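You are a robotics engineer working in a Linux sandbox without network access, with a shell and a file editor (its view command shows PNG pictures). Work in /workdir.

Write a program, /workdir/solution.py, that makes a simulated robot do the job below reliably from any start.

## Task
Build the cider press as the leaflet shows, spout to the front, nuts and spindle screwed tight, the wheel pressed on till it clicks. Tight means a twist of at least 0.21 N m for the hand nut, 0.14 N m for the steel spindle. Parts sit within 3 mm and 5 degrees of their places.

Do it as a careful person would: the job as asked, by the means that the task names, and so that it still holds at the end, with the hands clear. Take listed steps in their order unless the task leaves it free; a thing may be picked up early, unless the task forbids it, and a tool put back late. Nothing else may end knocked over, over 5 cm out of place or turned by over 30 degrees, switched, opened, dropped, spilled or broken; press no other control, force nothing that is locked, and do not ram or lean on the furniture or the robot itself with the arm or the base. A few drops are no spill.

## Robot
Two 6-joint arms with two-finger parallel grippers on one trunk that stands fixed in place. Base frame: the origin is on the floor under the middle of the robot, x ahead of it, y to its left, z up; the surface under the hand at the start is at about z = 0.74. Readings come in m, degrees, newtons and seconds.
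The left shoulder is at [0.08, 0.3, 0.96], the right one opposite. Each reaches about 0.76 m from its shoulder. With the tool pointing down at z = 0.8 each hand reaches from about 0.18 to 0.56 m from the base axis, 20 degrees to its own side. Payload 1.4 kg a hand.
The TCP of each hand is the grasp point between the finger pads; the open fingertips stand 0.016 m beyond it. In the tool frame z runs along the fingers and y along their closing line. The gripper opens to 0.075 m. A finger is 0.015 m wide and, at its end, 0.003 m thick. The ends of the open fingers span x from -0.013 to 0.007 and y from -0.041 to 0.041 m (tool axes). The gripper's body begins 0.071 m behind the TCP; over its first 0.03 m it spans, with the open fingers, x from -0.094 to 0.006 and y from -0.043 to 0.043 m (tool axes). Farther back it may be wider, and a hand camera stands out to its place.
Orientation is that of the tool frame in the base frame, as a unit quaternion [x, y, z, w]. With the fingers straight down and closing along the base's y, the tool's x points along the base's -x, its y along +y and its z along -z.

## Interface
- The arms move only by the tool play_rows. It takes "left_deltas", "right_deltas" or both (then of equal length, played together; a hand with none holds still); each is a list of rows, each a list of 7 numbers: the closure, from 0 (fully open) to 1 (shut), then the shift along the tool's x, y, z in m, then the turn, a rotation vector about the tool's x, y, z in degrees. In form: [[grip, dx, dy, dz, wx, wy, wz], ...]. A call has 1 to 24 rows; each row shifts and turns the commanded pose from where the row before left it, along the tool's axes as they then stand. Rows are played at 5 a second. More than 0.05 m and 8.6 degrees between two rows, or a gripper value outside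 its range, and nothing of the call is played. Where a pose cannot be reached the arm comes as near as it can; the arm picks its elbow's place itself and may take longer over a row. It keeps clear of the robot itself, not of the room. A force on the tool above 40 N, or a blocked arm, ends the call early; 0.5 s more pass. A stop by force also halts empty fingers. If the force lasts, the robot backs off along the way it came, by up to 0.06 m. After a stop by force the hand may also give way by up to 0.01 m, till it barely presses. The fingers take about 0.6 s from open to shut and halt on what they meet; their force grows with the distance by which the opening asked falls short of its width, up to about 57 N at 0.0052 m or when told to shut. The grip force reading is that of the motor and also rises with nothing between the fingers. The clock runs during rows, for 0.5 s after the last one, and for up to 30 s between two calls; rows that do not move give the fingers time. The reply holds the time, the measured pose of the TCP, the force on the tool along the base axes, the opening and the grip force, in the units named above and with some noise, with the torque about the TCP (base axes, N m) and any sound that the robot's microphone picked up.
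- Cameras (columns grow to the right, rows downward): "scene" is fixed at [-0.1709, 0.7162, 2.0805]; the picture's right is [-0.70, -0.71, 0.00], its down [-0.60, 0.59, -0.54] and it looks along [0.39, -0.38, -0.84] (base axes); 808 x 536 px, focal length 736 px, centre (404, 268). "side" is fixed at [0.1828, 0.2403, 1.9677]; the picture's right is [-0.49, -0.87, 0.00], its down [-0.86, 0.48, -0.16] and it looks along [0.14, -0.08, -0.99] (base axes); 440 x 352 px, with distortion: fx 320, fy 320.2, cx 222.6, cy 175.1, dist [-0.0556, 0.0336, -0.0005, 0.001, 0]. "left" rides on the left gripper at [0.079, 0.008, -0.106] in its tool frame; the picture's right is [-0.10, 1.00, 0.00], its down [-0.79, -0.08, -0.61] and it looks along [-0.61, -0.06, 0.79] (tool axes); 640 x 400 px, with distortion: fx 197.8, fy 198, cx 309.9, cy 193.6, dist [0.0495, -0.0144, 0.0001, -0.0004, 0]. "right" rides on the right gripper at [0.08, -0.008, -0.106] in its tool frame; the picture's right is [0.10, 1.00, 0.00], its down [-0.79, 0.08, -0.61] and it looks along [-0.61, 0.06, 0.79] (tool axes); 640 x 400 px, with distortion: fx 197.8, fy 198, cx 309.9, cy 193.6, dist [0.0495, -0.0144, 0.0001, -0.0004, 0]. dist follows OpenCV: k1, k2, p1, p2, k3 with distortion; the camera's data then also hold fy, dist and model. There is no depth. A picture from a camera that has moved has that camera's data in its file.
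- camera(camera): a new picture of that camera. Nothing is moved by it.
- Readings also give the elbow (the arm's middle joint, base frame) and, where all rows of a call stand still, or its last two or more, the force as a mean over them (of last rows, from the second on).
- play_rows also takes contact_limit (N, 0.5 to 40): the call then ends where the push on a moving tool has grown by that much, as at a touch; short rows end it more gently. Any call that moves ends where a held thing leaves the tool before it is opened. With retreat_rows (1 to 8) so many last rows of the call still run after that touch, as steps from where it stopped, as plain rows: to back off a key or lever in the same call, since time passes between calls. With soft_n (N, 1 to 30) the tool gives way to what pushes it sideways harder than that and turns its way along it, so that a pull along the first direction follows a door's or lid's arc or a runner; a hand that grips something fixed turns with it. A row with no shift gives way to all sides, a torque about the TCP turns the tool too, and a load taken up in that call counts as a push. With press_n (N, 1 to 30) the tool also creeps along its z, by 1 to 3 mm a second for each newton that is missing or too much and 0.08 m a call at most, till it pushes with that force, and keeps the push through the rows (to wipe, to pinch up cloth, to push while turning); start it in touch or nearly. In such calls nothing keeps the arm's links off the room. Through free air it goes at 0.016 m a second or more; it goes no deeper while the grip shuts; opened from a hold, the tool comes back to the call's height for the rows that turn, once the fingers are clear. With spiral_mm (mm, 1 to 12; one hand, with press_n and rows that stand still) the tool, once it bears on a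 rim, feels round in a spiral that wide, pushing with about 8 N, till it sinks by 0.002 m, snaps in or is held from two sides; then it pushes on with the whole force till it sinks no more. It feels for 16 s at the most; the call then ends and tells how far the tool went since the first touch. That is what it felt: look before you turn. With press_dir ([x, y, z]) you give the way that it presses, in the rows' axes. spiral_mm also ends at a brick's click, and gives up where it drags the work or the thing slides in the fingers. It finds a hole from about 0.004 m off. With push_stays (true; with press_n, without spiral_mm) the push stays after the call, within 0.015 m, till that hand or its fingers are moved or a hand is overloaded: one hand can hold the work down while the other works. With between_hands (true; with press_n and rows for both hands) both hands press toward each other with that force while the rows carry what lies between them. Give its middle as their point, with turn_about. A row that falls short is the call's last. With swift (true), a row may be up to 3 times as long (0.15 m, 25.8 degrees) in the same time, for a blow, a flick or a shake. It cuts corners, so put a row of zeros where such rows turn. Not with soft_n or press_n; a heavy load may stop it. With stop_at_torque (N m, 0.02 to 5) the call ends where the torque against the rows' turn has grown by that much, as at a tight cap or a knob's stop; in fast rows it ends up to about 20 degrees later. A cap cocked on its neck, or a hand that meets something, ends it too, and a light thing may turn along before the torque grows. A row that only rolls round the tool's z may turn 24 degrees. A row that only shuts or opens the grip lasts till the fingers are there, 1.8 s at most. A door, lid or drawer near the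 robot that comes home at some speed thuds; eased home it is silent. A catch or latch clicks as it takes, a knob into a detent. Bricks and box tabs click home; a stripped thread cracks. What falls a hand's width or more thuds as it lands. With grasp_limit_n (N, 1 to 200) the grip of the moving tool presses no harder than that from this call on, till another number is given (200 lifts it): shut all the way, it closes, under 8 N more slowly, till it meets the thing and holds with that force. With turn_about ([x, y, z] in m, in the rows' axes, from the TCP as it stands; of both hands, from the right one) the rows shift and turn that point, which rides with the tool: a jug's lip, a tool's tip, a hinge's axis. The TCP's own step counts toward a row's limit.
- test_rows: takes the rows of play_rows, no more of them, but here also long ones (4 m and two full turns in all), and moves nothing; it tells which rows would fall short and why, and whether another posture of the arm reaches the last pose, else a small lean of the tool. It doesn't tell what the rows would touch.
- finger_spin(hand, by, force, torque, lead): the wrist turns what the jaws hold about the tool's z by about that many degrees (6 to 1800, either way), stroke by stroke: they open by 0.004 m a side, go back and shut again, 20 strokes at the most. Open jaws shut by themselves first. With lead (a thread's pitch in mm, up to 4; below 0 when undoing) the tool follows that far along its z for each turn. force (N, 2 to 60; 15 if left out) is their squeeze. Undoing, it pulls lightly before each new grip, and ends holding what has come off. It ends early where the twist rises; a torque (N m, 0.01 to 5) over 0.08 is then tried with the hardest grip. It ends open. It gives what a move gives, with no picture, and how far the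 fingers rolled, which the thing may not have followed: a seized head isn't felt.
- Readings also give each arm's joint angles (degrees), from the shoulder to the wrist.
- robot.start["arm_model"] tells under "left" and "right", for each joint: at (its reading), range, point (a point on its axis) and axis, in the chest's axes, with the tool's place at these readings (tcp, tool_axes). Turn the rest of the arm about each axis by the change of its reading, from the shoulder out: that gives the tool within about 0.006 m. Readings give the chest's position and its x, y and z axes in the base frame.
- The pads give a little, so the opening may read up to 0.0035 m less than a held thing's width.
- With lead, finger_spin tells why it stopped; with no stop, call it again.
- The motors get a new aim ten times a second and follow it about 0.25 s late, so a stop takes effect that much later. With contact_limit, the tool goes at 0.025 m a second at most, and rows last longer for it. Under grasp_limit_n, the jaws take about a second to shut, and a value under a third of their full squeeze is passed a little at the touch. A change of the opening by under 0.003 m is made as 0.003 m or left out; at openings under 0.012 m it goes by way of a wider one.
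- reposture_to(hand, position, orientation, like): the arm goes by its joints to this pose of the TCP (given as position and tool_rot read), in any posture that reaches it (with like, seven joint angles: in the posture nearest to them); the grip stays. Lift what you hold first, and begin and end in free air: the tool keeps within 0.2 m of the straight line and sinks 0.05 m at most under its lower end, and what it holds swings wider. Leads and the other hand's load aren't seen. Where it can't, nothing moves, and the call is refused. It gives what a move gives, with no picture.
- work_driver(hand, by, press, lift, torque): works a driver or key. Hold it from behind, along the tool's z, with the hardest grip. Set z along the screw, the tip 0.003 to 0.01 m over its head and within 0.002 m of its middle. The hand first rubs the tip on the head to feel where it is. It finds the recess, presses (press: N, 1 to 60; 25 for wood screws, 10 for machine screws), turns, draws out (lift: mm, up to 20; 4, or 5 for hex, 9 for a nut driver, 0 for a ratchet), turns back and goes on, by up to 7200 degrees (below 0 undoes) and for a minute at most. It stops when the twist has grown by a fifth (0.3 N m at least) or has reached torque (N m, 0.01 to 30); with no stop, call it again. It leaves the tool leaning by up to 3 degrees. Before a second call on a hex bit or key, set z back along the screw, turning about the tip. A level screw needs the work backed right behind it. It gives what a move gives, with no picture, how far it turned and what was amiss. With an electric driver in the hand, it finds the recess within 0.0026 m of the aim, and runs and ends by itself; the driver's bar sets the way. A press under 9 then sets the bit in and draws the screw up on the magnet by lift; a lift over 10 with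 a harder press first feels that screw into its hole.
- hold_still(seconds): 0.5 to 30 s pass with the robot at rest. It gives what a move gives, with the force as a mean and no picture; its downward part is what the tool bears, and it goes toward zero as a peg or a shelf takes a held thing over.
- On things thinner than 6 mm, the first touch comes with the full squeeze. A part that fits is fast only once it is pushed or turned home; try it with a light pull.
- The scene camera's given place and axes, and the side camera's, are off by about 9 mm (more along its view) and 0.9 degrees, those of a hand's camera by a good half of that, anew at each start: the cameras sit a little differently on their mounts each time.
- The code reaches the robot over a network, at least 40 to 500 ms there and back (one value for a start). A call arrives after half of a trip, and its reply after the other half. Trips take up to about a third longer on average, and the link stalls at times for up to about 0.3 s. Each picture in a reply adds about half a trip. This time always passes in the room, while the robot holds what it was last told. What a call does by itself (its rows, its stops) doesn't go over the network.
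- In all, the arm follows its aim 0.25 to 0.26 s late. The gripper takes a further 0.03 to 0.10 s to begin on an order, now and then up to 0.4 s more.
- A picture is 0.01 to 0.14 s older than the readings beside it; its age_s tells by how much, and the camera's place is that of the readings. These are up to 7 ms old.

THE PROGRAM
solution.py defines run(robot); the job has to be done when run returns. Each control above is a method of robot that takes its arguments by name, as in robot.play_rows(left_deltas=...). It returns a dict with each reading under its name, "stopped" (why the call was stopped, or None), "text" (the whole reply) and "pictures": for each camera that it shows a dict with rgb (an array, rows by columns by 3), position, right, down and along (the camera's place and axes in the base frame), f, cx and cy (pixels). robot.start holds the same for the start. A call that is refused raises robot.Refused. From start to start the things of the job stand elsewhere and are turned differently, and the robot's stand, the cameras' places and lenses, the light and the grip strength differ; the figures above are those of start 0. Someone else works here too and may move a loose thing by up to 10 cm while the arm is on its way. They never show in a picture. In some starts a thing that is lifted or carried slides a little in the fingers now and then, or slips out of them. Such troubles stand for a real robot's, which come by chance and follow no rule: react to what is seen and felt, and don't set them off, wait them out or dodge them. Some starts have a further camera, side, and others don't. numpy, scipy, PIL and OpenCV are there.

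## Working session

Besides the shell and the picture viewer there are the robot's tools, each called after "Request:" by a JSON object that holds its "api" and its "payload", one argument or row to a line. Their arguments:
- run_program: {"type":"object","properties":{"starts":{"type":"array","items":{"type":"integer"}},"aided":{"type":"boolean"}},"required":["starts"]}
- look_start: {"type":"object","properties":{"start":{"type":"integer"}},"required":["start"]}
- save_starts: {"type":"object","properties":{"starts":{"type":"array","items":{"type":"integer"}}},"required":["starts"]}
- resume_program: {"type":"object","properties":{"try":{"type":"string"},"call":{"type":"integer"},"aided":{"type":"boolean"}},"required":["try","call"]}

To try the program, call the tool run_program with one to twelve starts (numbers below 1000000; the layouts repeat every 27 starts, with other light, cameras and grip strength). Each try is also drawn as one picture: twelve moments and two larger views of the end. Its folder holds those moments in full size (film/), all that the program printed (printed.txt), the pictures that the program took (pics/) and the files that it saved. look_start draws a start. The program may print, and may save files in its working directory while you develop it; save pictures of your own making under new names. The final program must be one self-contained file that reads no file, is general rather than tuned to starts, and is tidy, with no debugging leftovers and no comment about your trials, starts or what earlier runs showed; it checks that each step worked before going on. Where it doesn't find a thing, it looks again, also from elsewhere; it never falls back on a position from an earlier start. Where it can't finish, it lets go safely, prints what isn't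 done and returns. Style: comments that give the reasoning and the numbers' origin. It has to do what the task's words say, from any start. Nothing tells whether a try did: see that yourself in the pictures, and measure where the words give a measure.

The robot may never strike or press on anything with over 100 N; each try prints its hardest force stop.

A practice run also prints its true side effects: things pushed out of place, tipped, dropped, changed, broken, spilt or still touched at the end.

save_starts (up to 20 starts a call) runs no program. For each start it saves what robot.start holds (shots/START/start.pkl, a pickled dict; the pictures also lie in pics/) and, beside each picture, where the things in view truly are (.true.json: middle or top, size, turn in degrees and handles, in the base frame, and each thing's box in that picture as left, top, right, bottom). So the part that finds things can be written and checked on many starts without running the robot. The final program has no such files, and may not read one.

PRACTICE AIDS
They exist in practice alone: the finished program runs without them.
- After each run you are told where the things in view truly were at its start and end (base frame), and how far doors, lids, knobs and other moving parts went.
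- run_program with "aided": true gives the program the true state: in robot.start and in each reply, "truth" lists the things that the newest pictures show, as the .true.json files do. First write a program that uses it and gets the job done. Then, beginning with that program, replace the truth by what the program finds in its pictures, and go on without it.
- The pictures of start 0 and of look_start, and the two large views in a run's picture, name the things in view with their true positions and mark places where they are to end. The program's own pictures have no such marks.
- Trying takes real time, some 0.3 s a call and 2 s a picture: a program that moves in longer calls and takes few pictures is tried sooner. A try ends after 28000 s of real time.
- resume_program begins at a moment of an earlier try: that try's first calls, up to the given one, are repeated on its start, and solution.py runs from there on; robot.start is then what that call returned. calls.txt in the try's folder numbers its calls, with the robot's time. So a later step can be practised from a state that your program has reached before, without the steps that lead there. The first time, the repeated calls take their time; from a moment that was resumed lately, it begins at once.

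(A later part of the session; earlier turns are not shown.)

```bash
cd /workdir/dev/src; cat 85_handling.py
```

```text
# --------------------------------------------------------------------------------------
# Taking parts and setting them into their seats.
# --------------------------------------------------------------------------------------

# The narrowest lead-ins take about a millimetre.
AIM = 0.0008


# A stretch of the way into a seat: the part's poses in the seat's frame, the height that a point of the part
# has to get under, and another point by which the part is guided already.
Stage = collections.namedtuple("Stage", "poses gate point pivot", defaults=(np.zeros(3), None))


class Seat:
    """A part's place on another thing, in mm.

    The two first meet when the part is `entry` over that place, and the last edge that can stop it is `lip` over it.
    From `free` over it the part is guided well enough to slide home by its weight.  There it can shift by `play`
    and lean by `sway` degrees.  A part that `spins` fits in any turn.
    """

    def __init__(self, kind, on, pose, entry, lip=16, free=0, play=0.4, sway=0.3, spins=False, thread=None):
        self.kind, self.on, self.relative = kind, on, scaled(pose, MM)
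        self.entry, self.free, self.play, self.sway = entry * MM, free * MM, play * MM, sway
        self.gate = (free + min(entry, lip)) / 2 * MM
        self.spins, self.thread = spins, thread
        self.turns = turn_z(np.arange(ROUND) * 360 / ROUND) if spins else kind.alike
        self.rise = self.entry - self.free + ABOVE
        # The part that is meant for it, and the turn in which that goes in.
        self.thing, self.turn = None, np.eye(4)
        self.done, self.failures, self.regrip = False, 0, False

    def pose(self, height=0.0):
        return moved(self.on.pose @ self.relative @ self.turn, height * UP)

    def site(self, arm, scene):
        firm = np.array([not grip.in_passing for grip in holds_of(self.kind)[0]])
        return Site(arm, self.kind, self.pose(self.free), self.rise, scene, firm, self.turns)

    def misfit(self, thing):
        """The step from the seat to the thing, in the turn in which it is nearest."""
        steps = to_step(inverse(self.pose() @ self.turns) @ thing.place())
        return steps[size(steps[:, 3:]).argmin()]

    def has(self, thing):
        """Whether a thing has passed the seat's mouth."""
        off = self.misfit(thing)
        return off[2] < self.gate and size(off[:2]) < 0.004 + self.play and size(off[3:5]) < 12

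    def fits(self, thing):
        """Whether a thing is home, as far as a picture tells: to about 2 mm and 2.5 degrees."""
        off = self.misfit(thing)
        return self.has(thing) and off[2] < 0.0022 and size(off[3:5]) < 2.5 + 1.5 * self.sway

    def stages(self, side):
        """The way in.  A long part leans, so that its end on this side goes first."""

        def at(height, lean=0.0, aside=0.0):
            return shift(side * aside, 0, height) @ turn_y(side * lean)

        mouth, home = self.entry, Stage([at(self.free)], self.gate)
        if self.kind is STAVE:
            # The ends of a slot have no lead-in, so a stave goes in by one corner and then slides to that end.
            return [Stage([at(mouth - 0.001, 2.5, -0.002), at(mouth - 0.004, 2, 0.0007), at(self.free)], self.gate)]
        if self.kind is BEAM:
            # The wrist cannot aim both holes at once.  Each degree of lean sets them 2.1 mm off the middle's height.
            hole = np.array([side * ROD_Y * MM, 0, 0])
            return [Stage([at(mouth + 0.0043, 2.5), at(mouth - 0.0027, 2.5)], mouth - 0.0035, hole),
                    Stage([at(mouth - 0.0123, 2)], mouth - 0.0035, -hole, hole), home]
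        if mouth - self.free < 0.01:
            return [Stage([at(mouth - 0.001), at(self.free)], self.gate)]
        # A part that is sent far beyond an edge on which it has caught only slides off or tips.
        return [Stage([at(mouth - 0.001), at(mouth - 0.008)], mouth - 0.0035), home]

    def offset(self, thing, point):
        """Where a point of a thing is, from its place in the seat."""
        return apply(inverse(self.pose()) @ thing.place(), point) - point


class Handler(Bench):
    seats = ()

    def next_seat(self):
        return next((seat for seat in self.seats if not seat.done), None)

    def look_at_held(self, thing, slide=1.0):
        """See how a thing sits between the fingers, in which it may have slid."""
        self.world.loosen(thing, slide * SLIDE)
        self.look(thing.holder)
        if thing.holder.is_empty():
            raise Trouble(f"the {thing.kind.name} has slipped out of the fingers")

    def cross_check(self, thing):
        """Let the other camera see a held thing from the side.  Its own hardly tells how far off it is."""
        other, shots = self.world.other(thing.holder), []
        self.world.loosen(thing, 1.5 * SLIDE)
        if thing.kind is PAN:
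            self.world.loosen_about_foot(thing, SPUN)
        for _ in range(2):
            shots.append(self.view(other, thing.middle(), 0.19 + 0.6 * thing.kind.shape.radius,
                                   [shot.joints for shot in shots], thing.holder.camera()[:3, 3]))
            if shots[-1] is None:
                break
            self.world.absorb(shots[-1])
            self.report("cross", thing, self.next_seat(), other)
            if thing.points > 15 and thing.match > thing.least + 0.15:
                break
        self.park(other)
        self.look_at_held(thing, 0)

    def reach_for(self, thing, arm, grip, hold):
        """Bring the open fingers round a thing, looking on the way.  `hold` is the tool's pose in its frame."""

        def tool(back):
            return thing.place() @ hold @ shift(z=-back)

        if thing.holder is None:
            self.park(self.world.other(arm))
        self.go(arm, arm.joints_to(tool(STANDOFF)), grip.opening)
        if thing.holder is None and not thing.seated:
            self.world.loosen(thing.carrier(), NUDGED)
        for back in (STANDOFF, 0.02, 0):
            if back < STANDOFF:
                arm.follow(arm.line(tool(back)), 0.5)
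                arm.settle(tool(back), 0.0012)
            self.look(arm)
            if not thing.confirmed() and thing.points > (20 if back == STANDOFF else 30):
                raise missing(thing)
        arm.settle(tool(0), AIM)
        arm.grip = grip

    def shut_on(self, thing, arm, force=200):
        arm.set_fingers(0, grasp_limit_n=force)
        if arm.is_empty() or not -0.0045 < arm.width - arm.grip.width < 0.0035:
            thing.lost = thing.holder is None
            raise Trouble(f"the fingers closed to {arm.width / MM:.0f} mm on the {thing.kind.name}")

    def take(self, thing, site, hold):
        """Grip a thing in the given way, lift it, and see how it sits between the fingers."""
        arm, giver, kind = site.arm, thing.holder, thing.kind
        if giver is arm:
            return
        grips, holds = holds_of(kind)
        grip, turn = grips[hold], kind.alike[site.turn[hold]]
        self.reach_for(thing, arm, grip, turn @ holds[hold])
        self.shut_on(thing, arm)
        # The pads bring the gripped faces square to the closing line and to its middle.
        faces = inverse(arm.tool()) @ thing.place() @ turn @ grip.pose
        square = from_step(np.r_[0, 0, 0, np.degrees(np.cross(faces[:3, 1], [0, np.sign(faces[1, 1]), 0]))])
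        faces = moved(square @ moved(faces, -faces[:3, 3]), faces[:3, 3] * [1, 0, 1])
        self.world.put(thing, faces @ inverse(turn @ grip.pose), GRIPPED, holder=arm)
        thing.seated = False
        if giver is None:
            arm.follow(arm.line(moved(arm.tool(), site.rise * UP)), 0.3, free=False)
        else:
            # The taker has to bear the weight before the giver opens.  Till then it may well count as blocked.
            with contextlib.suppress(Trouble):
                arm.push([0])
            self.back_off(giver)
        # A stave's foot is hard to tell from the rack behind it.
        if kind is not STAVE:
            self.look_at_held(thing, 0)

    def back_off(self, arm):
        arm.set_fingers(arm.grip.opening)
        arm.follow(arm.line(arm.tool() @ shift(z=-STANDOFF)), 0.5)

    def turn_costs(self, thing, seat):
        """What it costs to seat a thing as it is held, for each turn in which it fits."""
        arm, tools = thing.holder, seat.pose(seat.free) @ seat.turns @ inverse(thing.pose)
        costs = effort(arm, thing.kind, tools, np.repeat(arm.grip, len(tools)), seat.pose(seat.free), seat.rise,
                       self.obstacles(arm), -0.2)
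        if not np.isfinite(costs.min()):
            raise BadHold(f"the {thing.kind.name} cannot be brought to its place as it is held")
        return costs

    def carry_to(self, thing, seat):
        """Carry a held thing to above its seat, in the best of the turns in which it fits there."""
        arm = thing.holder
        self.park(self.world.other(arm))
        seat.turn = seat.turn @ seat.turns[self.turn_costs(thing, seat).argmin()]
        self.go(arm, arm.joints_to(seat.pose(seat.free + seat.rise) @ inverse(thing.pose)))

    def hover(self, thing, seat, stage):
        """Bring a held thing to where the shoulder alone will lower it to a stage's first pose.  Returns whether it got there."""
        arm = thing.holder
        for attempt in range(6):
            point = apply(thing.pose, stage.point)
            tool = arm.raised(seat.pose() @ stage.poses[0] @ inverse(thing.pose), point, 0.0055)
            if not arm.settle(tool, AIM, point, 0.0022, lenience=1 + 0.12 * attempt):
                break
            if attempt and size(apply(tool, point) - apply(arm.tool(), point)) > 0.006:
                return False
            self.look_at_held(thing, 0)
        return True

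    def enter(self, thing, seat, stages):
        """Lower a hovering thing through the stages, coaxing it where it catches.  Returns whether it went in."""
        arm, first = thing.holder, stages[0]
        start = arm.tool()
        for stage in stages:
            for pose in stage.poses:
                stop = seat.pose() @ pose @ inverse(thing.pose)
                if pose is first.poses[0]:
                    point = apply(thing.pose, first.point)
                    stop = arm.raised(start, point, (apply(stop, point) - apply(start, point))[2])
                # A joint that is turned back at once overshoots, so the way goes on from where the thing has got to.
                if arm.tool()[2, 3] > stop[2, 3] - 0.002:
                    arm.follow(arm.line(stop, start), 0.08 + 2 * size((stop - start)[:3, 3]), free=False)
                start = stop
                self.report("down", thing, seat)
            if not self.has_passed(thing, seat, stage):
                if size(seat.offset(thing, stage.point)[:2]) > 0.008 + seat.play:
                    return False
                self.coax(thing, seat, stage)
                if not self.has_passed(thing, seat, stage):
                    return False
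                start = arm.tool()
        return seat.has(thing)

    def look_at_seat(self, thing, seat):
        """See how a held thing stands in its seat.  Touching the pan may have shifted that."""
        if seat.on.kind in (PAN, RING):
            self.world.loosen(self.world.all_of(PAN)[0], CREEP)
        self.look_at_held(thing, 0.5)
        self.report("look", thing, seat)

    def has_passed(self, thing, seat, stage):
        self.look_at_seat(thing, seat)
        off = seat.offset(thing, stage.point)
        return off[2] < stage.gate and size(off[:2]) < 0.004 + seat.play

    def coax(self, thing, seat, stage):
        """Rub a thing that has caught over its seat with a light push, most widely along the camera's line of sight."""
        arm, turns = thing.holder, np.linspace(0, 1, 21)[1:, None]
        spiral = turn_z(900 * turns[:, 0])[:, :3, 0] * np.minimum(np.minimum(2.5 * turns, 1), 8 * (1 - turns))
        pose = seat.pose() @ stage.poses[-1]
        pose = moved(pose, (apply(thing.place(), stage.point) - apply(pose, stage.point)) * UP)
        if stage.pivot is None:
            sight = (pose - arm.camera())[:3, 3]
            poses = moved(pose, apply(turn_z(np.degrees(np.arctan2(sight[1], sight[0]))), spiral * (0.0035, 0.002, 0)))
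        else:
            poses = pose @ shift(*stage.pivot) @ turn_z(1.3 * spiral[:, 0]) @ shift(*-stage.pivot)
        arm.follow(arm.joints_to(moved(poses, -0.003 * turns * UP) @ inverse(thing.pose)), 0.05, free=False, press=1.5)
        arm.push([0.7])

    def insert(self, thing, seat):
        """Get a held thing into its seat.  Where that fails, lift it, look at it from two sides and aim anew."""
        arm = thing.holder
        for attempt in range(5):
            self.look_at_held(thing)
            if attempt or thing.kind in (NUT, SPINDLE, WHEEL) or not thing.confirmed():
                self.cross_check(thing)
            self.turn_costs(thing, seat)
            # The far end goes first, where the wrist's give takes it anyway, unless that overstretches the arm.
            far = np.copysign(1, (thing.place() - arm.links()[3])[:3, 3] @ seat.pose()[:3, 0])
            stages = seat.stages(min((far, -far), key=lambda side: 0.6 * (side != far) + strain(
                arm.joints_to(seat.pose(0.006) @ seat.stages(side)[0].poses[0] @ inverse(thing.pose)))))
            there = self.hover(thing, seat, stages[0])
            self.report("hover", thing, seat)
            if there and self.enter(thing, seat, stages):
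                return
            rise = seat.entry + 0.008 - seat.offset(thing, stages[0].point)[2]
            arm.follow(arm.line(moved(arm.tool(), max(rise, 0.004 if there else 0.015) * UP)), 0.15, free=False)
            arm.pin()
        raise BadHold(f"the {thing.kind.name} did not go into its seat")

    def off_axis(self, pose):
        return (pose - self.base.pose)[:3, 3] * [1, 1, 0]

    def centre(self, thing, seat):
        """Bring a held thing onto the axis of the press, within the play of its seat, just short of resting there."""
        arm = thing.holder
        for attempt in range(5):
            off = seat.misfit(thing)
            if size(self.off_axis(thing.place())) < 0.0007 + 0.00015 * attempt and off[2] < seat.free + 0.002:
                return
            home = thing.place() @ inverse(from_step(off))
            goal = moved(home, seat.free * UP - self.off_axis(home))
            arm.settle(goal @ inverse(thing.pose), 0.0005, thing.pose[:3, 3], 0.0015, 2, free=False)
            self.look_at_seat(thing, seat)

    def press_home(self, thing):
        """Push ever harder till a click is heard.  Push fits take up to 25 N, and the joints' friction about 5.

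        A push ends within its call, since the robot takes itself for blocked where a call ends with one.
        """
        arm = thing.holder
        joints = arm.joints
        for force in (15, 21, 26, 31, 36):
            arm.push([*np.linspace(0, force, 11)[1:], force, force, *np.linspace(force, 0, 10)], joints)
            self.report("press %d" % force, thing, None)
            if any(sound in arm.sounds for sound in ("snap", "click")):
                return
        raise BadHold(f"the {thing.kind.name} did not click")

    def let_go(self, thing, seat):
        """Open the hand, draw it back, and see that the thing sits as it should."""
        arm = thing.holder
        # Like turns cannot be told apart, so the part's frame may as well be that of its seat.
        seat.turn = seat.turn @ turn_z(yaw_of(inverse(seat.pose()) @ thing.place())) if seat.spins else np.eye(4)
        self.world.put(thing, seat.pose(), ASKEW, on=seat.on)
        self.back_off(arm)
        for _ in itertools.chain([self.look(arm)], itertools.islice(self.views_of(thing.middle(), 0.25, []), 3)):
            self.report("left", thing, seat, arm)
            if thing.confirmed() and seat.fits(thing):
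                play, twist = seat.play + 0.0002, 90 if seat.spins else 1.5
                self.world.tie(thing, seat.on, seat.misfit(thing), (play, play, 0.0005, seat.sway, seat.sway, twist))
                thing.seated = True
                return
            self.world.loosen(thing, ASKEW)
        raise Trouble(f"the {thing.kind.name} sits askew") if thing.confirmed() else missing(thing)
```

```bash
cd /workdir/dev/src; cat 87_fetching.py 88_screwing.py 75_holds.py
```

```text
# --------------------------------------------------------------------------------------
# Getting a part into a hand with a hold that suits its seat: at once, after setting it down
# elsewhere, from the other hand, or after drawing it within reach.
# --------------------------------------------------------------------------------------

# What a second grip counts for, on top of the costs of its postures.
DETOUR = 3.0
# Where a fingertip sinks in behind the wall of a ring, or behind the wheel's rim between two spokes, in mm.
HOOKS = {RING: apply(turn_z(np.arange(0, 360, 5)), [(40, 0, 18)]), HOOP: apply(turn_z(np.arange(0, 360, 5)), [(40, 0, 15.5)]),
         WHEEL: apply(turn_z(np.arange(30, 360, 60)), [(26, 0, 6)])}


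class Fetcher(Handler):
    def has_room(self, thing, pose, gap):
        """Whether a thing can lie at this pose: on the table, and this far from all else."""
        points = apply(pose, thing.kind.shape.cloud)
        return ((points[:, :2] @ self.table[:, :2].T + self.table[:, 2]).max() < 0.01
                and gaps_to(points, self.world.scene([thing]), gap).min() > gap)

    def stopovers(self, thing, takes, gives):
        """Seats in which a thing can wait: free slots of the ring for a stave, then places on the table with room."""
        if thing.kind is STAVE:
            yield from (seat for seat in self.seats if seat.kind is STAVE and not any(map(seat.has, self.world.all_of(STAVE)))
                        and seat is not self.next_seat())
        spots = self.rng.uniform((0.25, -0.6, TABLE_Z), (0.6, 0.75, TABLE_Z), (1500, 3))
        # Both arms that are to work there should find it at a handy distance, about 0.36 m.
        far = sum(np.min([np.abs(size((spots - shoulder(site.arm.hand)[:3, 3])[:, :2]) - 0.36) for site in sites], 0) ** 2
                  for sites in (takes, gives))
        poses = moved(turn_z(self.rng.uniform(0, 360, len(spots))) @ thing.kind.rests[0], spots)
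        order = np.argsort(far + self.rng.uniform(0, 0.01, len(spots)))
        for pose in itertools.islice((pose for pose in poses[order] if self.has_room(thing, pose, 0.02)), 30):
            yield Seat(thing.kind, self.base, scaled(inverse(self.base.pose) @ pose, 1 / MM), entry=12)

    def by_stopover(self, thing, takes, gives):
        """The best way to set a thing down for another hold: its cost, and what does it."""
        kind, scene, ways = thing.kind, self.world.scene([thing]), [(np.inf, None, None, None)]
        for stop in self.stopovers(thing, takes, gives):
            leaves = [Site(take.arm, kind, stop.pose(), kind.rise, scene, np.isfinite(take.cost)) for take in takes]
            if any(np.isfinite(leave.cost.min()) for leave in leaves):
                onward = min((Site(give.arm, kind, stop.pose(), kind.rise, scene, np.isfinite(give.cost)).cost + give.cost).min()
                             for give in gives)
                ways += [((take.cost + leave.cost).min() + onward, take, leave, stop) for take, leave in zip(takes, leaves)]
        cost, take, leave, stop = min(ways, key=lambda way: way[0])

        def do():
            self.take(thing, take, (take.cost + leave.cost).argmin())
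            self.set_down(thing, stop)

        return cost + DETOUR, do

    def set_down(self, thing, seat):
        arm = thing.holder
        self.carry_to(thing, seat)
        if seat in self.seats:
            self.insert(thing, seat)
            self.let_go(thing, seat)
            thing.seated = False
            return
        self.look_at_held(thing)
        arm.follow(arm.line(seat.pose(-0.002) @ inverse(thing.pose)), 0.12, free=False)
        off = (thing.place() - seat.pose())[:3, 3]
        if off[2] > 0.006:
            raise Trouble(f"the {thing.kind.name} did not come down to the table")
        self.world.put(thing, moved(seat.pose(), off * [1, 1, 0]), SET_DOWN if lean_of(seat.pose()) < 5 else ROLLING)
        self.back_off(arm)
        self.look(arm)

    def offers(self, thing, take, give):
        """Promising ways to hold a thing out to the other hand: a rough cost, the hold, and the posture."""
        (grips, holds), giver, count = holds_of(thing.kind), take.arm, 60
        seconds = self.rng.permutation(np.argsort(give.cost)[:min(np.isfinite(give.cost).sum(), 150)])[:60]
        wanted = (thing.kind.alike[self.rng.integers(thing.kind.turns, size=(2, len(seconds)))] @ holds[seconds]).reshape(-1, 4, 4)
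        body, scene = (-0.02, 0, -0.08, 1), self.world.scene([thing])
        for grip, _ in itertools.product(thing.kind.grips, range(5)):
            first = np.where(grips == grip, take.cost + self.rng.uniform(0, 3, len(holds)), np.inf).argmin()
            if grips[first] is grip and np.isfinite(take.cost[first]):
                tools = leaning(self.rng.uniform((0.3, -0.1, 0.98), (0.44, 0.1, 1.12), (count, 3)),
                                -SIDE[giver.hand] * self.rng.uniform(10, 100, count), self.rng.uniform(30, 110, count),
                                self.rng.uniform(-110, 110, count))
                joints, carried = giver.joints_to(tools), (thing.kind.shape, inverse(holds[first]))
                # The hands' bodies need room, and the part's weight should not swing it between the pads.
                crowded = 12 * np.exp(-(size(wanted @ body - holds[first] @ body) / 0.1) ** 2)
                others = strain(joints_for(give.arm.hand, (tools @ carried[1])[:, None] @ wanted))
                lever = np.cross(apply(carried[1], thing.kind.shape.middle), tools[:, 2, :3])[:, 1]
                own = take.cost[first] + strain(joints) + 150 * thing.kind.mass * np.abs(lever)
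                rough = own + (others + crowded + np.tile(give.cost[seconds], 2)).min(1)
                k = rough.argmin()
                if np.isfinite(rough[k]) and clearance(giver, joints[[k]], grip.width, scene, 0.02, carried)[0] > 1:
                    yield rough[k], own[k], take, first, joints[k], give

    def by_hand(self, thing, takes, gives):
        """The best way to pass a thing from one hand to the other: its cost, and what does it."""
        kind, (grips, holds), best = thing.kind, holds_of(thing.kind), (np.inf,)
        offers = [offer for take in takes for give in gives if take.arm is not give.arm
                  for offer in self.offers(thing, take, give)]
        for _, own, take, first, joints, give in sorted(offers, key=lambda offer: offer[0])[:40]:
            pose = take.arm.tool(joints) @ inverse(holds[first])
            if own + give.cost.min() < best[0]:
                cost = own + self.meeting(thing, pose, take.arm, joints, grips[first], give)[0]
                best = min(best, (cost, take, first, pose, give), key=lambda way: way[0])

        def do():
            _, take, first, pose, give = best
            giver = take.arm
            self.take(thing, take, first)
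            turn = kind.alike[size(to_step(thing.pose @ kind.alike @ holds[first])[:, 3:]).argmin()]
            self.park(give.arm)
            self.go(giver, giver.joints_to(pose @ inverse(thing.pose @ turn)))
            self.look_at_held(thing)
            cost, retake, second = self.meeting(thing, thing.place(), giver, giver.joints, giver.grip, give)
            if not np.isfinite(cost):
                raise Trouble(f"the other hand cannot get at the {kind.name}")
            self.take(thing, retake, second)

        return best[0] + DETOUR, do

    def meeting(self, thing, pose, giver, joints, grip, give):
        """Cost, site and hold for taking a thing out of a hand, which has to open and draw back afterwards."""
        scene = self.world.scene([thing]) + giver.outline(joints, grip.width) + giver.outline(joints, grip.opening)[:1] \
            + giver.outline(giver.joints_to(giver.tool(joints) @ shift(z=-STANDOFF)), grip.opening)
        retake = Site(give.arm, thing.kind, pose, 0, scene, np.isfinite(give.cost))
        costs = retake.cost + give.cost
        return costs.min(), retake, costs.argmin()

    def draw_near(self, thing):
        """Draw a ring or wheel that is out of reach toward a shoulder, with the shut fingers laid over its near wall."""
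        arm = min(self.arms, key=lambda arm: size(thing.middle() - shoulder(arm.hand)[:3, 3]))
        scene, heading, count = self.world.scene([thing]), heading_to(arm.hand, thing.middle()), 600
        pulls = [-length * turn_z(heading + aside)[:3, 0] for length in (0.11, 0.08, 0.05) for aside in (0, -15, 15, -30, 30)]
        pull = next((pull for pull in pulls if all(self.has_room(thing, moved(thing.pose, part * pull), 0.008)
                                                  for part in (0.5, 0.75, 1))), None)
        if pull is None or thing.kind not in HOOKS or lean_of(thing.pose) > 5:
            raise NoWay(f"the {thing.kind.name} is out of reach")
        tip = max(apply(thing.pose, HOOKS[thing.kind][:, 0] * MM), key=lambda tip: tip @ pull)
        tilts = self.rng.uniform(40, 68, count)
        tools = leaning(tip, heading + self.rng.uniform(-15, 15, count), tilts, self.rng.uniform(-110, 110, count)) \
            @ shift(z=-FINGER[0, 0] * MM)
        costs = 0.1 * tilts
        for by in (-0.004 * UP, 0.025 * UP, pull - 0.004 * UP):
            joints = arm.joints_to(moved(tools, by))
            costs = costs + strain(joints) + np.where(clearance(arm, joints, 0, scene) > 0.8, 0, np.inf)
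        if not np.isfinite(costs.min()):
            raise NoWay(f"the {thing.kind.name} is out of reach")
        hook = inverse(thing.pose) @ tools[costs.argmin()]
        self.report("hook tilt %.0f cost %.1f" % (tilts[costs.argmin()], costs.min()), None, None, arm)
        self.park(self.world.other(arm))
        self.go(arm, arm.joints_to(moved(thing.pose @ hook, 0.025 * UP)), 0)
        self.look(arm)
        arm.follow(arm.line(thing.pose @ hook), 0.15, free=False)
        start, tool = thing.pose, arm.tool()
        arm.follow([arm.joints], free=False, press=3)
        arm.follow(arm.line(moved(tool, pull), tool), 0.2, free=False, press=3)
        drawn = (arm.tool() - tool)[:3, 3] * [1, 1, 0]
        arm.follow(arm.line(moved(arm.tool(), 0.04 * UP)), 0.3, free=False)
        self.world.put(thing, moved(start, drawn), (0.012, 0.012, 0.0001, 0.05, 0.05, 12))
        self.look(arm)

    def put_aside(self, thing):
        """Set a held thing down wherever it can be."""
        take, kind, scene = InHand(thing), thing.kind, self.world.scene([thing])
        for stop in self.stopovers(thing, [take], [take]):
            if np.isfinite(Site(take.arm, kind, stop.pose(), kind.rise, scene, np.isfinite(take.cost)).cost.min()):
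                return self.set_down(thing, stop)
        raise NoWay(f"there is no place to set the {kind.name} down")

    def lay_down(self, thing):
        """The last resort: lower a held thing onto whatever is under it, and let go there."""
        arm = thing.holder
        for _ in range(40):
            before = arm.tool()
            arm.follow(arm.line(moved(before, -0.012 * UP)), 0.2, free=False)
            if (before - arm.tool())[2, 3] < 0.004:
                break
        self.world.put(thing, thing.place(), ROLLING)
        self.back_off(arm)

    def site_of(self, thing, seat, arm, chosen=None):
        """Where an arm takes a thing.  One that is in its seat already is only just lifted."""
        if thing.holder is arm:
            return InHand(thing)
        rise = 0.002 if seat.has(thing) else thing.kind.rise
        return Site(arm, thing.kind, thing.pose, rise, self.world.scene([thing]), chosen)

    def missed_later(self, things, seat):
        """For each of some like things, what it costs to fill the other seats of their kind without it."""
        later = [other for other in self.seats if other.kind is seat.kind and other is not seat and not other.done]
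        if len(things) == 1 or not later:
            return dict.fromkeys(things, 0)
        takes, table = np.array([[self.site_of(thing, seat, arm).cost for arm in self.arms] for thing in things]), []
        for k, other in enumerate(later):
            scene = self.world.scene() + [(seat.kind.shape, before.pose()) for before in [seat] + later[:k]]
            # The later a seat comes, the fewer things will still stand in each other's way.
            table.append(self.costs_to(other, takes, scene) * 0.85 ** (k + 1))
        tables = [np.delete(table, k, 1) for k in range(len(things))]
        return {thing: rest[linear_sum_assignment(rest)].sum() for thing, rest in zip(things, tables)}

    def costs_to(self, seat, takes, scene):
        """The cost of bringing each of some things to a seat, given that of taking it for each arm and hold."""
        gives = np.array([seat.site(arm, scene).cost for arm in self.arms])
        return np.minimum((takes + gives).min((1, 2)), min(gives.min(), 100) + 3 * DETOUR)

    def fetch(self, things, seat):
        """Take one of these like things with a hold that suits the seat.  Returns it."""
        kind, later = things[0].kind, self.missed_later(things, seat)
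        for _ in range(5):
            arms = [things[0].holder] if things[0].holder else self.arms
            gives = [seat.site(arm, self.world.scene(things[:len(things) == 1])) for arm in self.arms]
            gives, ways = [give for give in gives if np.isfinite(give.cost.min())], [(np.inf, np.inf, None, None)]
            if not gives:
                raise NoWay(f"the place of the {kind.name} is out of reach")
            for thing, give in itertools.product(things, [give for give in gives if give.arm in arms]):
                take = self.site_of(thing, seat, give.arm, np.isfinite(give.cost))
                # After a mishap another hold may do better, and one that has just failed is given up.
                costs = take.cost + give.cost + self.rng.uniform(0, min(seat.failures, 3), len(take.cost))
                costs += np.inf if thing.holder is not None and seat.regrip else 0
                ways.append((costs.min() + later[thing], costs.min(), thing,
                             functools.partial(self.take, thing, take, costs.argmin())))
            _, cost, thing, do = min(ways, key=lambda way: way[0])
            self.report("direct %s %.1f" % (kind.name, cost), None, None, self.arms[0])
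            if cost > AWKWARD and not (seat.has(things[0]) and np.isfinite(cost)):
                sites = {thing: [self.site_of(thing, seat, arm) for arm in arms] for thing in things}
                handy = min(things, key=lambda thing: min(site.cost.min() for site in sites[thing]) + later[thing])
                takes = [site for site in sites[handy] if np.isfinite(site.cost.min())]
                detours = (self.by_hand, self.by_stopover) if kind in (STAVE, BEAM) else (self.by_stopover, self.by_hand)
                for detour in detours if takes else ():
                    other = detour(handy, takes, gives)
                    self.report("%s %.1f" % (detour.__name__, other[0]), None, None, self.arms[0])
                    if other[0] < cost:
                        (cost, do), thing = other, handy
                    if cost < 2 * AWKWARD:
                        break
                if np.isinf(cost):
                    thing, do = handy, functools.partial(self.put_aside if handy.holder else self.draw_near, handy)
            seat.thing, seat.regrip, things = thing, False, [thing]
            do()
            if thing.holder is not None:
                return thing
        raise NoWay(f"no hold was found for the {kind.name}")
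# --------------------------------------------------------------------------------------
# Screwing.  An upright tool does not reach the threads, so the leaning hand swings round them.
# --------------------------------------------------------------------------------------

# A grip of 25 N slips at about 0.5 N m, so a stroke that runs into the seat does no harm.
RUNNING_GRIP = 25
# How far a part on its thread may be off what a stroke should have made of it.
STROKE = (0.0001, 0.0001, 0.0004, 0.1, 0.1, 3)


class Thread:
    """Pitch, and height on the base at which the part comes to bear, in mm; the twist that is asked for in N m."""

    def __init__(self, pitch, home, tight):
        self.pitch, self.home = pitch * MM, home * MM
        # The joints' friction alone reads as up to 0.1 N m, and the twist should hold with half to spare.
        self.reading = 1.5 * tight + 0.12


class Screwer(Fetcher):
    def best_stroke(self, thing, travel, whim):
        """The arm, hold and length for strokes that can go on till the part has sunk by `travel`."""
        kind, (grips, holds), strokes = thing.kind, holds_of(thing.kind), []
        for arm in self.arms:
            site = Site(arm, kind, moved(thing.pose, -travel * UP), travel, self.world.scene([thing]), grips == grips[0])
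            costs = site.costs + self.rng.uniform(0, whim, site.costs.shape)
            # A stroke ends on a like turn of the part, so that the next grip meets two flats again.
            for count in range(1, 1 + kind.turns * 135 // 360):
                costs = np.maximum(site.costs, np.roll(costs, 1, 0))
                turn, hold = np.unravel_index(costs.argmin(), costs.shape)
                length = count * 360 / kind.turns
                strokes.append((costs.min() + 200 / length, arm, kind.alike[turn] @ holds[hold], length))
        cost, arm, hold, length = min(strokes, key=lambda stroke: stroke[0])
        if not np.isfinite(cost):
            raise NoWay(f"no hand can turn the {kind.name}")
        return arm, hold, length

    def screw(self, thing, thread, whim):
        """Turn a part down its thread, and on till it is tight."""

        def to_go():
            return (inverse(self.base.pose) @ thing.pose)[2, 3] - thread.home

        def arc(start, end):
            yaws = np.linspace(start, end, 2 + int(abs(end - start) / 7))[1:]
            return arm.joints_to(thing.pose @ turn_z(-yaws) @ shift(z=-thread.pitch * yaws / 360 * (end > start)) @ hold)

        arm, hold, length = self.best_stroke(thing, max(to_go(), 0.001), whim)
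        self.reach_for(thing, arm, thing.kind.grips[0], hold)
        lead, first = thread.pitch * length / 360, thing.pose
        self.report("strokes %s %d tilt %d" % (arm.hand, length, lean_of(hold @ turn_x(180))), thing, None, arm)
        for stroke in range(int(max(to_go(), 0) / lead + 900 / length)):
            # A picture tells the height to about 1.5 mm.  Near the seat the twist is felt every few degrees.
            near, turned, twist = to_go() < lead + 0.0017 + 0.001 * whim, 0, 0
            # The part lags the hand a little.  Every stroke ends at the same place, so that this does not add up.
            end = length + yaw_of(inverse(first) @ thing.pose)
            self.shut_on(thing, arm, 200 if near else RUNNING_GRIP)
            while turned < end and twist < thread.reading:
                further = min(turned + (end if not near else 10 if twist < 0.1 else 5), end)
                arm.follow(arc(turned, further), free=False, press=1.5 * (stroke < 3))
                turned, twist = further, arm.reply[arm.hand + "_torque"][2]
                self.report("turn %d %.1f %.2f %.1f" % (stroke, turned, twist, to_go() / MM), thing, None, arm)
            if twist >= thread.reading:
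                arm.push([0])
                thing.pose = thing.pose @ turn_z(-turned) @ shift(z=-thread.pitch * turned / 360)
                self.back_off(arm)
                self.world.loosen(thing, STROKE)
                self.look(arm)
                if to_go() > 0.003:
                    raise Trouble(f"the {thing.kind.name} sticks {to_go() / MM:.0f} mm above its seat")
                return
            arm.set_fingers(arm.grip.opening)
            thing.pose = thing.pose @ turn_z(length - end) @ shift(z=-lead)
            arm.follow(arc(length, 0))
            arm.pin()
            self.world.loosen(thing, STROKE)
            self.look(arm)
            arm.settle(thing.pose @ hold, 0.0015, tries=2)
        raise Trouble(f"the {thing.kind.name} did not get tight")
# --------------------------------------------------------------------------------------
# Choosing how to hold a part.  Upright the tool reaches only 0.49 m, so it has to lean, and it
# can lean only about the closing line.  A hold must suit both ends of the part's way.
# --------------------------------------------------------------------------------------

# A hand comes in along its fingers from this far.
STANDOFF = 0.04
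# A part is carried to this far above where it meets its seat.
ABOVE = 0.012
# Above this cost a way is cramped enough to be worth setting the part down for another hold.
AWKWARD = 7.0


@functools.cache
def holds_of(kind):
    """Every way to hold a kind of part: the grip of each, and the tool's pose in the part's frame."""
    turns = (turn_y(np.arange(0, 360, 3))[:, None] @ turn_z(np.array([0, 180]))).reshape(-1, 4, 4)
    return np.repeat(kind.grips, len(turns)), np.concatenate([grip.pose @ turns @ shift(z=-grip.depth) for grip in kind.grips])


def lean_cost(tools):
    """The more a tool leans, the longer is the lever of a downward push on its soft wrist."""
    return 0.3 * (lean_of(tools @ turn_x(180)) / 45) ** 2


def effort(arm, kind, tools, grips, pose, rise, scene, enough=0.15):
    """Cost of each tool pose at a part that has this pose: coming in, backing off, shutting, and lifting by `rise`."""
    cost = lean_cost(tools) + [grip.cost / 2 for grip in grips]
    hardest, least = np.zeros(len(tools)), np.full(len(tools), np.inf)
    for back, up, shut in ((0, 0, False), (0, 0, True), (STANDOFF, 0, False), (0, rise, True),
                           (STANDOFF / 2, 0, False), (0, rise / 2, True)):
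        left = np.flatnonzero(np.isfinite(hardest) & (least > enough))
        if not len(left):
            break
        joints = arm.joints_to(moved(tools[left] @ shift(z=-back), up * UP))
        # A command that stands 0.06 m off the tool to bear the part ends a call.
        burden = droop(arm.hand, joints, kind.mass * shut, apply(pose, kind.shape.middle)) / 0.055
        hardest[left] = np.maximum(hardest[left], strain(joints) + burden ** 6)
        for grip in set(grips[left]):
            own = np.isfinite(hardest[left]) & (grips[left] == grip)
            if own.any():
                room = clearance(arm, joints[own], grip.width if shut else grip.opening,
                                 scene + [(kind.shape, pose)] * (not shut))
                least[left[own]] = np.minimum(least[left[own]], room)
    cramped = 2 * np.maximum(1.6 - least, 0) ** 2 + 12 * np.maximum(0.6 - least, 0)
    return np.where(least > enough, cost + hardest + cramped, np.inf)


class Site:
    """A pose at which an arm takes or leaves a part, with the cost and the part's best turn for each hold."""

    def __init__(self, arm, kind, pose, rise, scene, chosen=None, turns=None):
        grips, holds = holds_of(kind)
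        self.arm, self.pose, self.rise = arm, pose, rise
        tools = (pose @ (kind.alike if turns is None else turns))[:, None] @ holds
        # The calibration shifts the joints by a few degrees at most, so the plain model can sort out the rest.
        plain = joints_for(arm.hand, tools)
        worth = ((plain > LOW - 2) & (plain < HIGH + 2)).all(-1) & (plain[..., 2] > STRAIGHT + 0.1)
        turn, hold = np.nonzero(worth if chosen is None else worth & chosen)
        self.costs = np.full(worth.shape, np.inf)
        self.costs[turn, hold] = effort(arm, kind, tools[turn, hold], grips[hold], pose, rise, scene)
        self.cost, self.turn = self.costs.min(0), self.costs.argmin(0)


class InHand:
    """Stands in for the site at which to take a part that is held already."""

    def __init__(self, thing):
        self.arm, kind = thing.holder, thing.kind
        steps = to_step((thing.pose @ kind.alike[:, None] @ holds_of(kind)[1]).reshape(-1, 4, 4))
        off = (size(steps[:, :3]) + 0.002 * size(steps[:, 3:])).reshape(kind.turns, -1).min(0)
        self.cost = np.where(off == off.min(), 0, np.inf)
```

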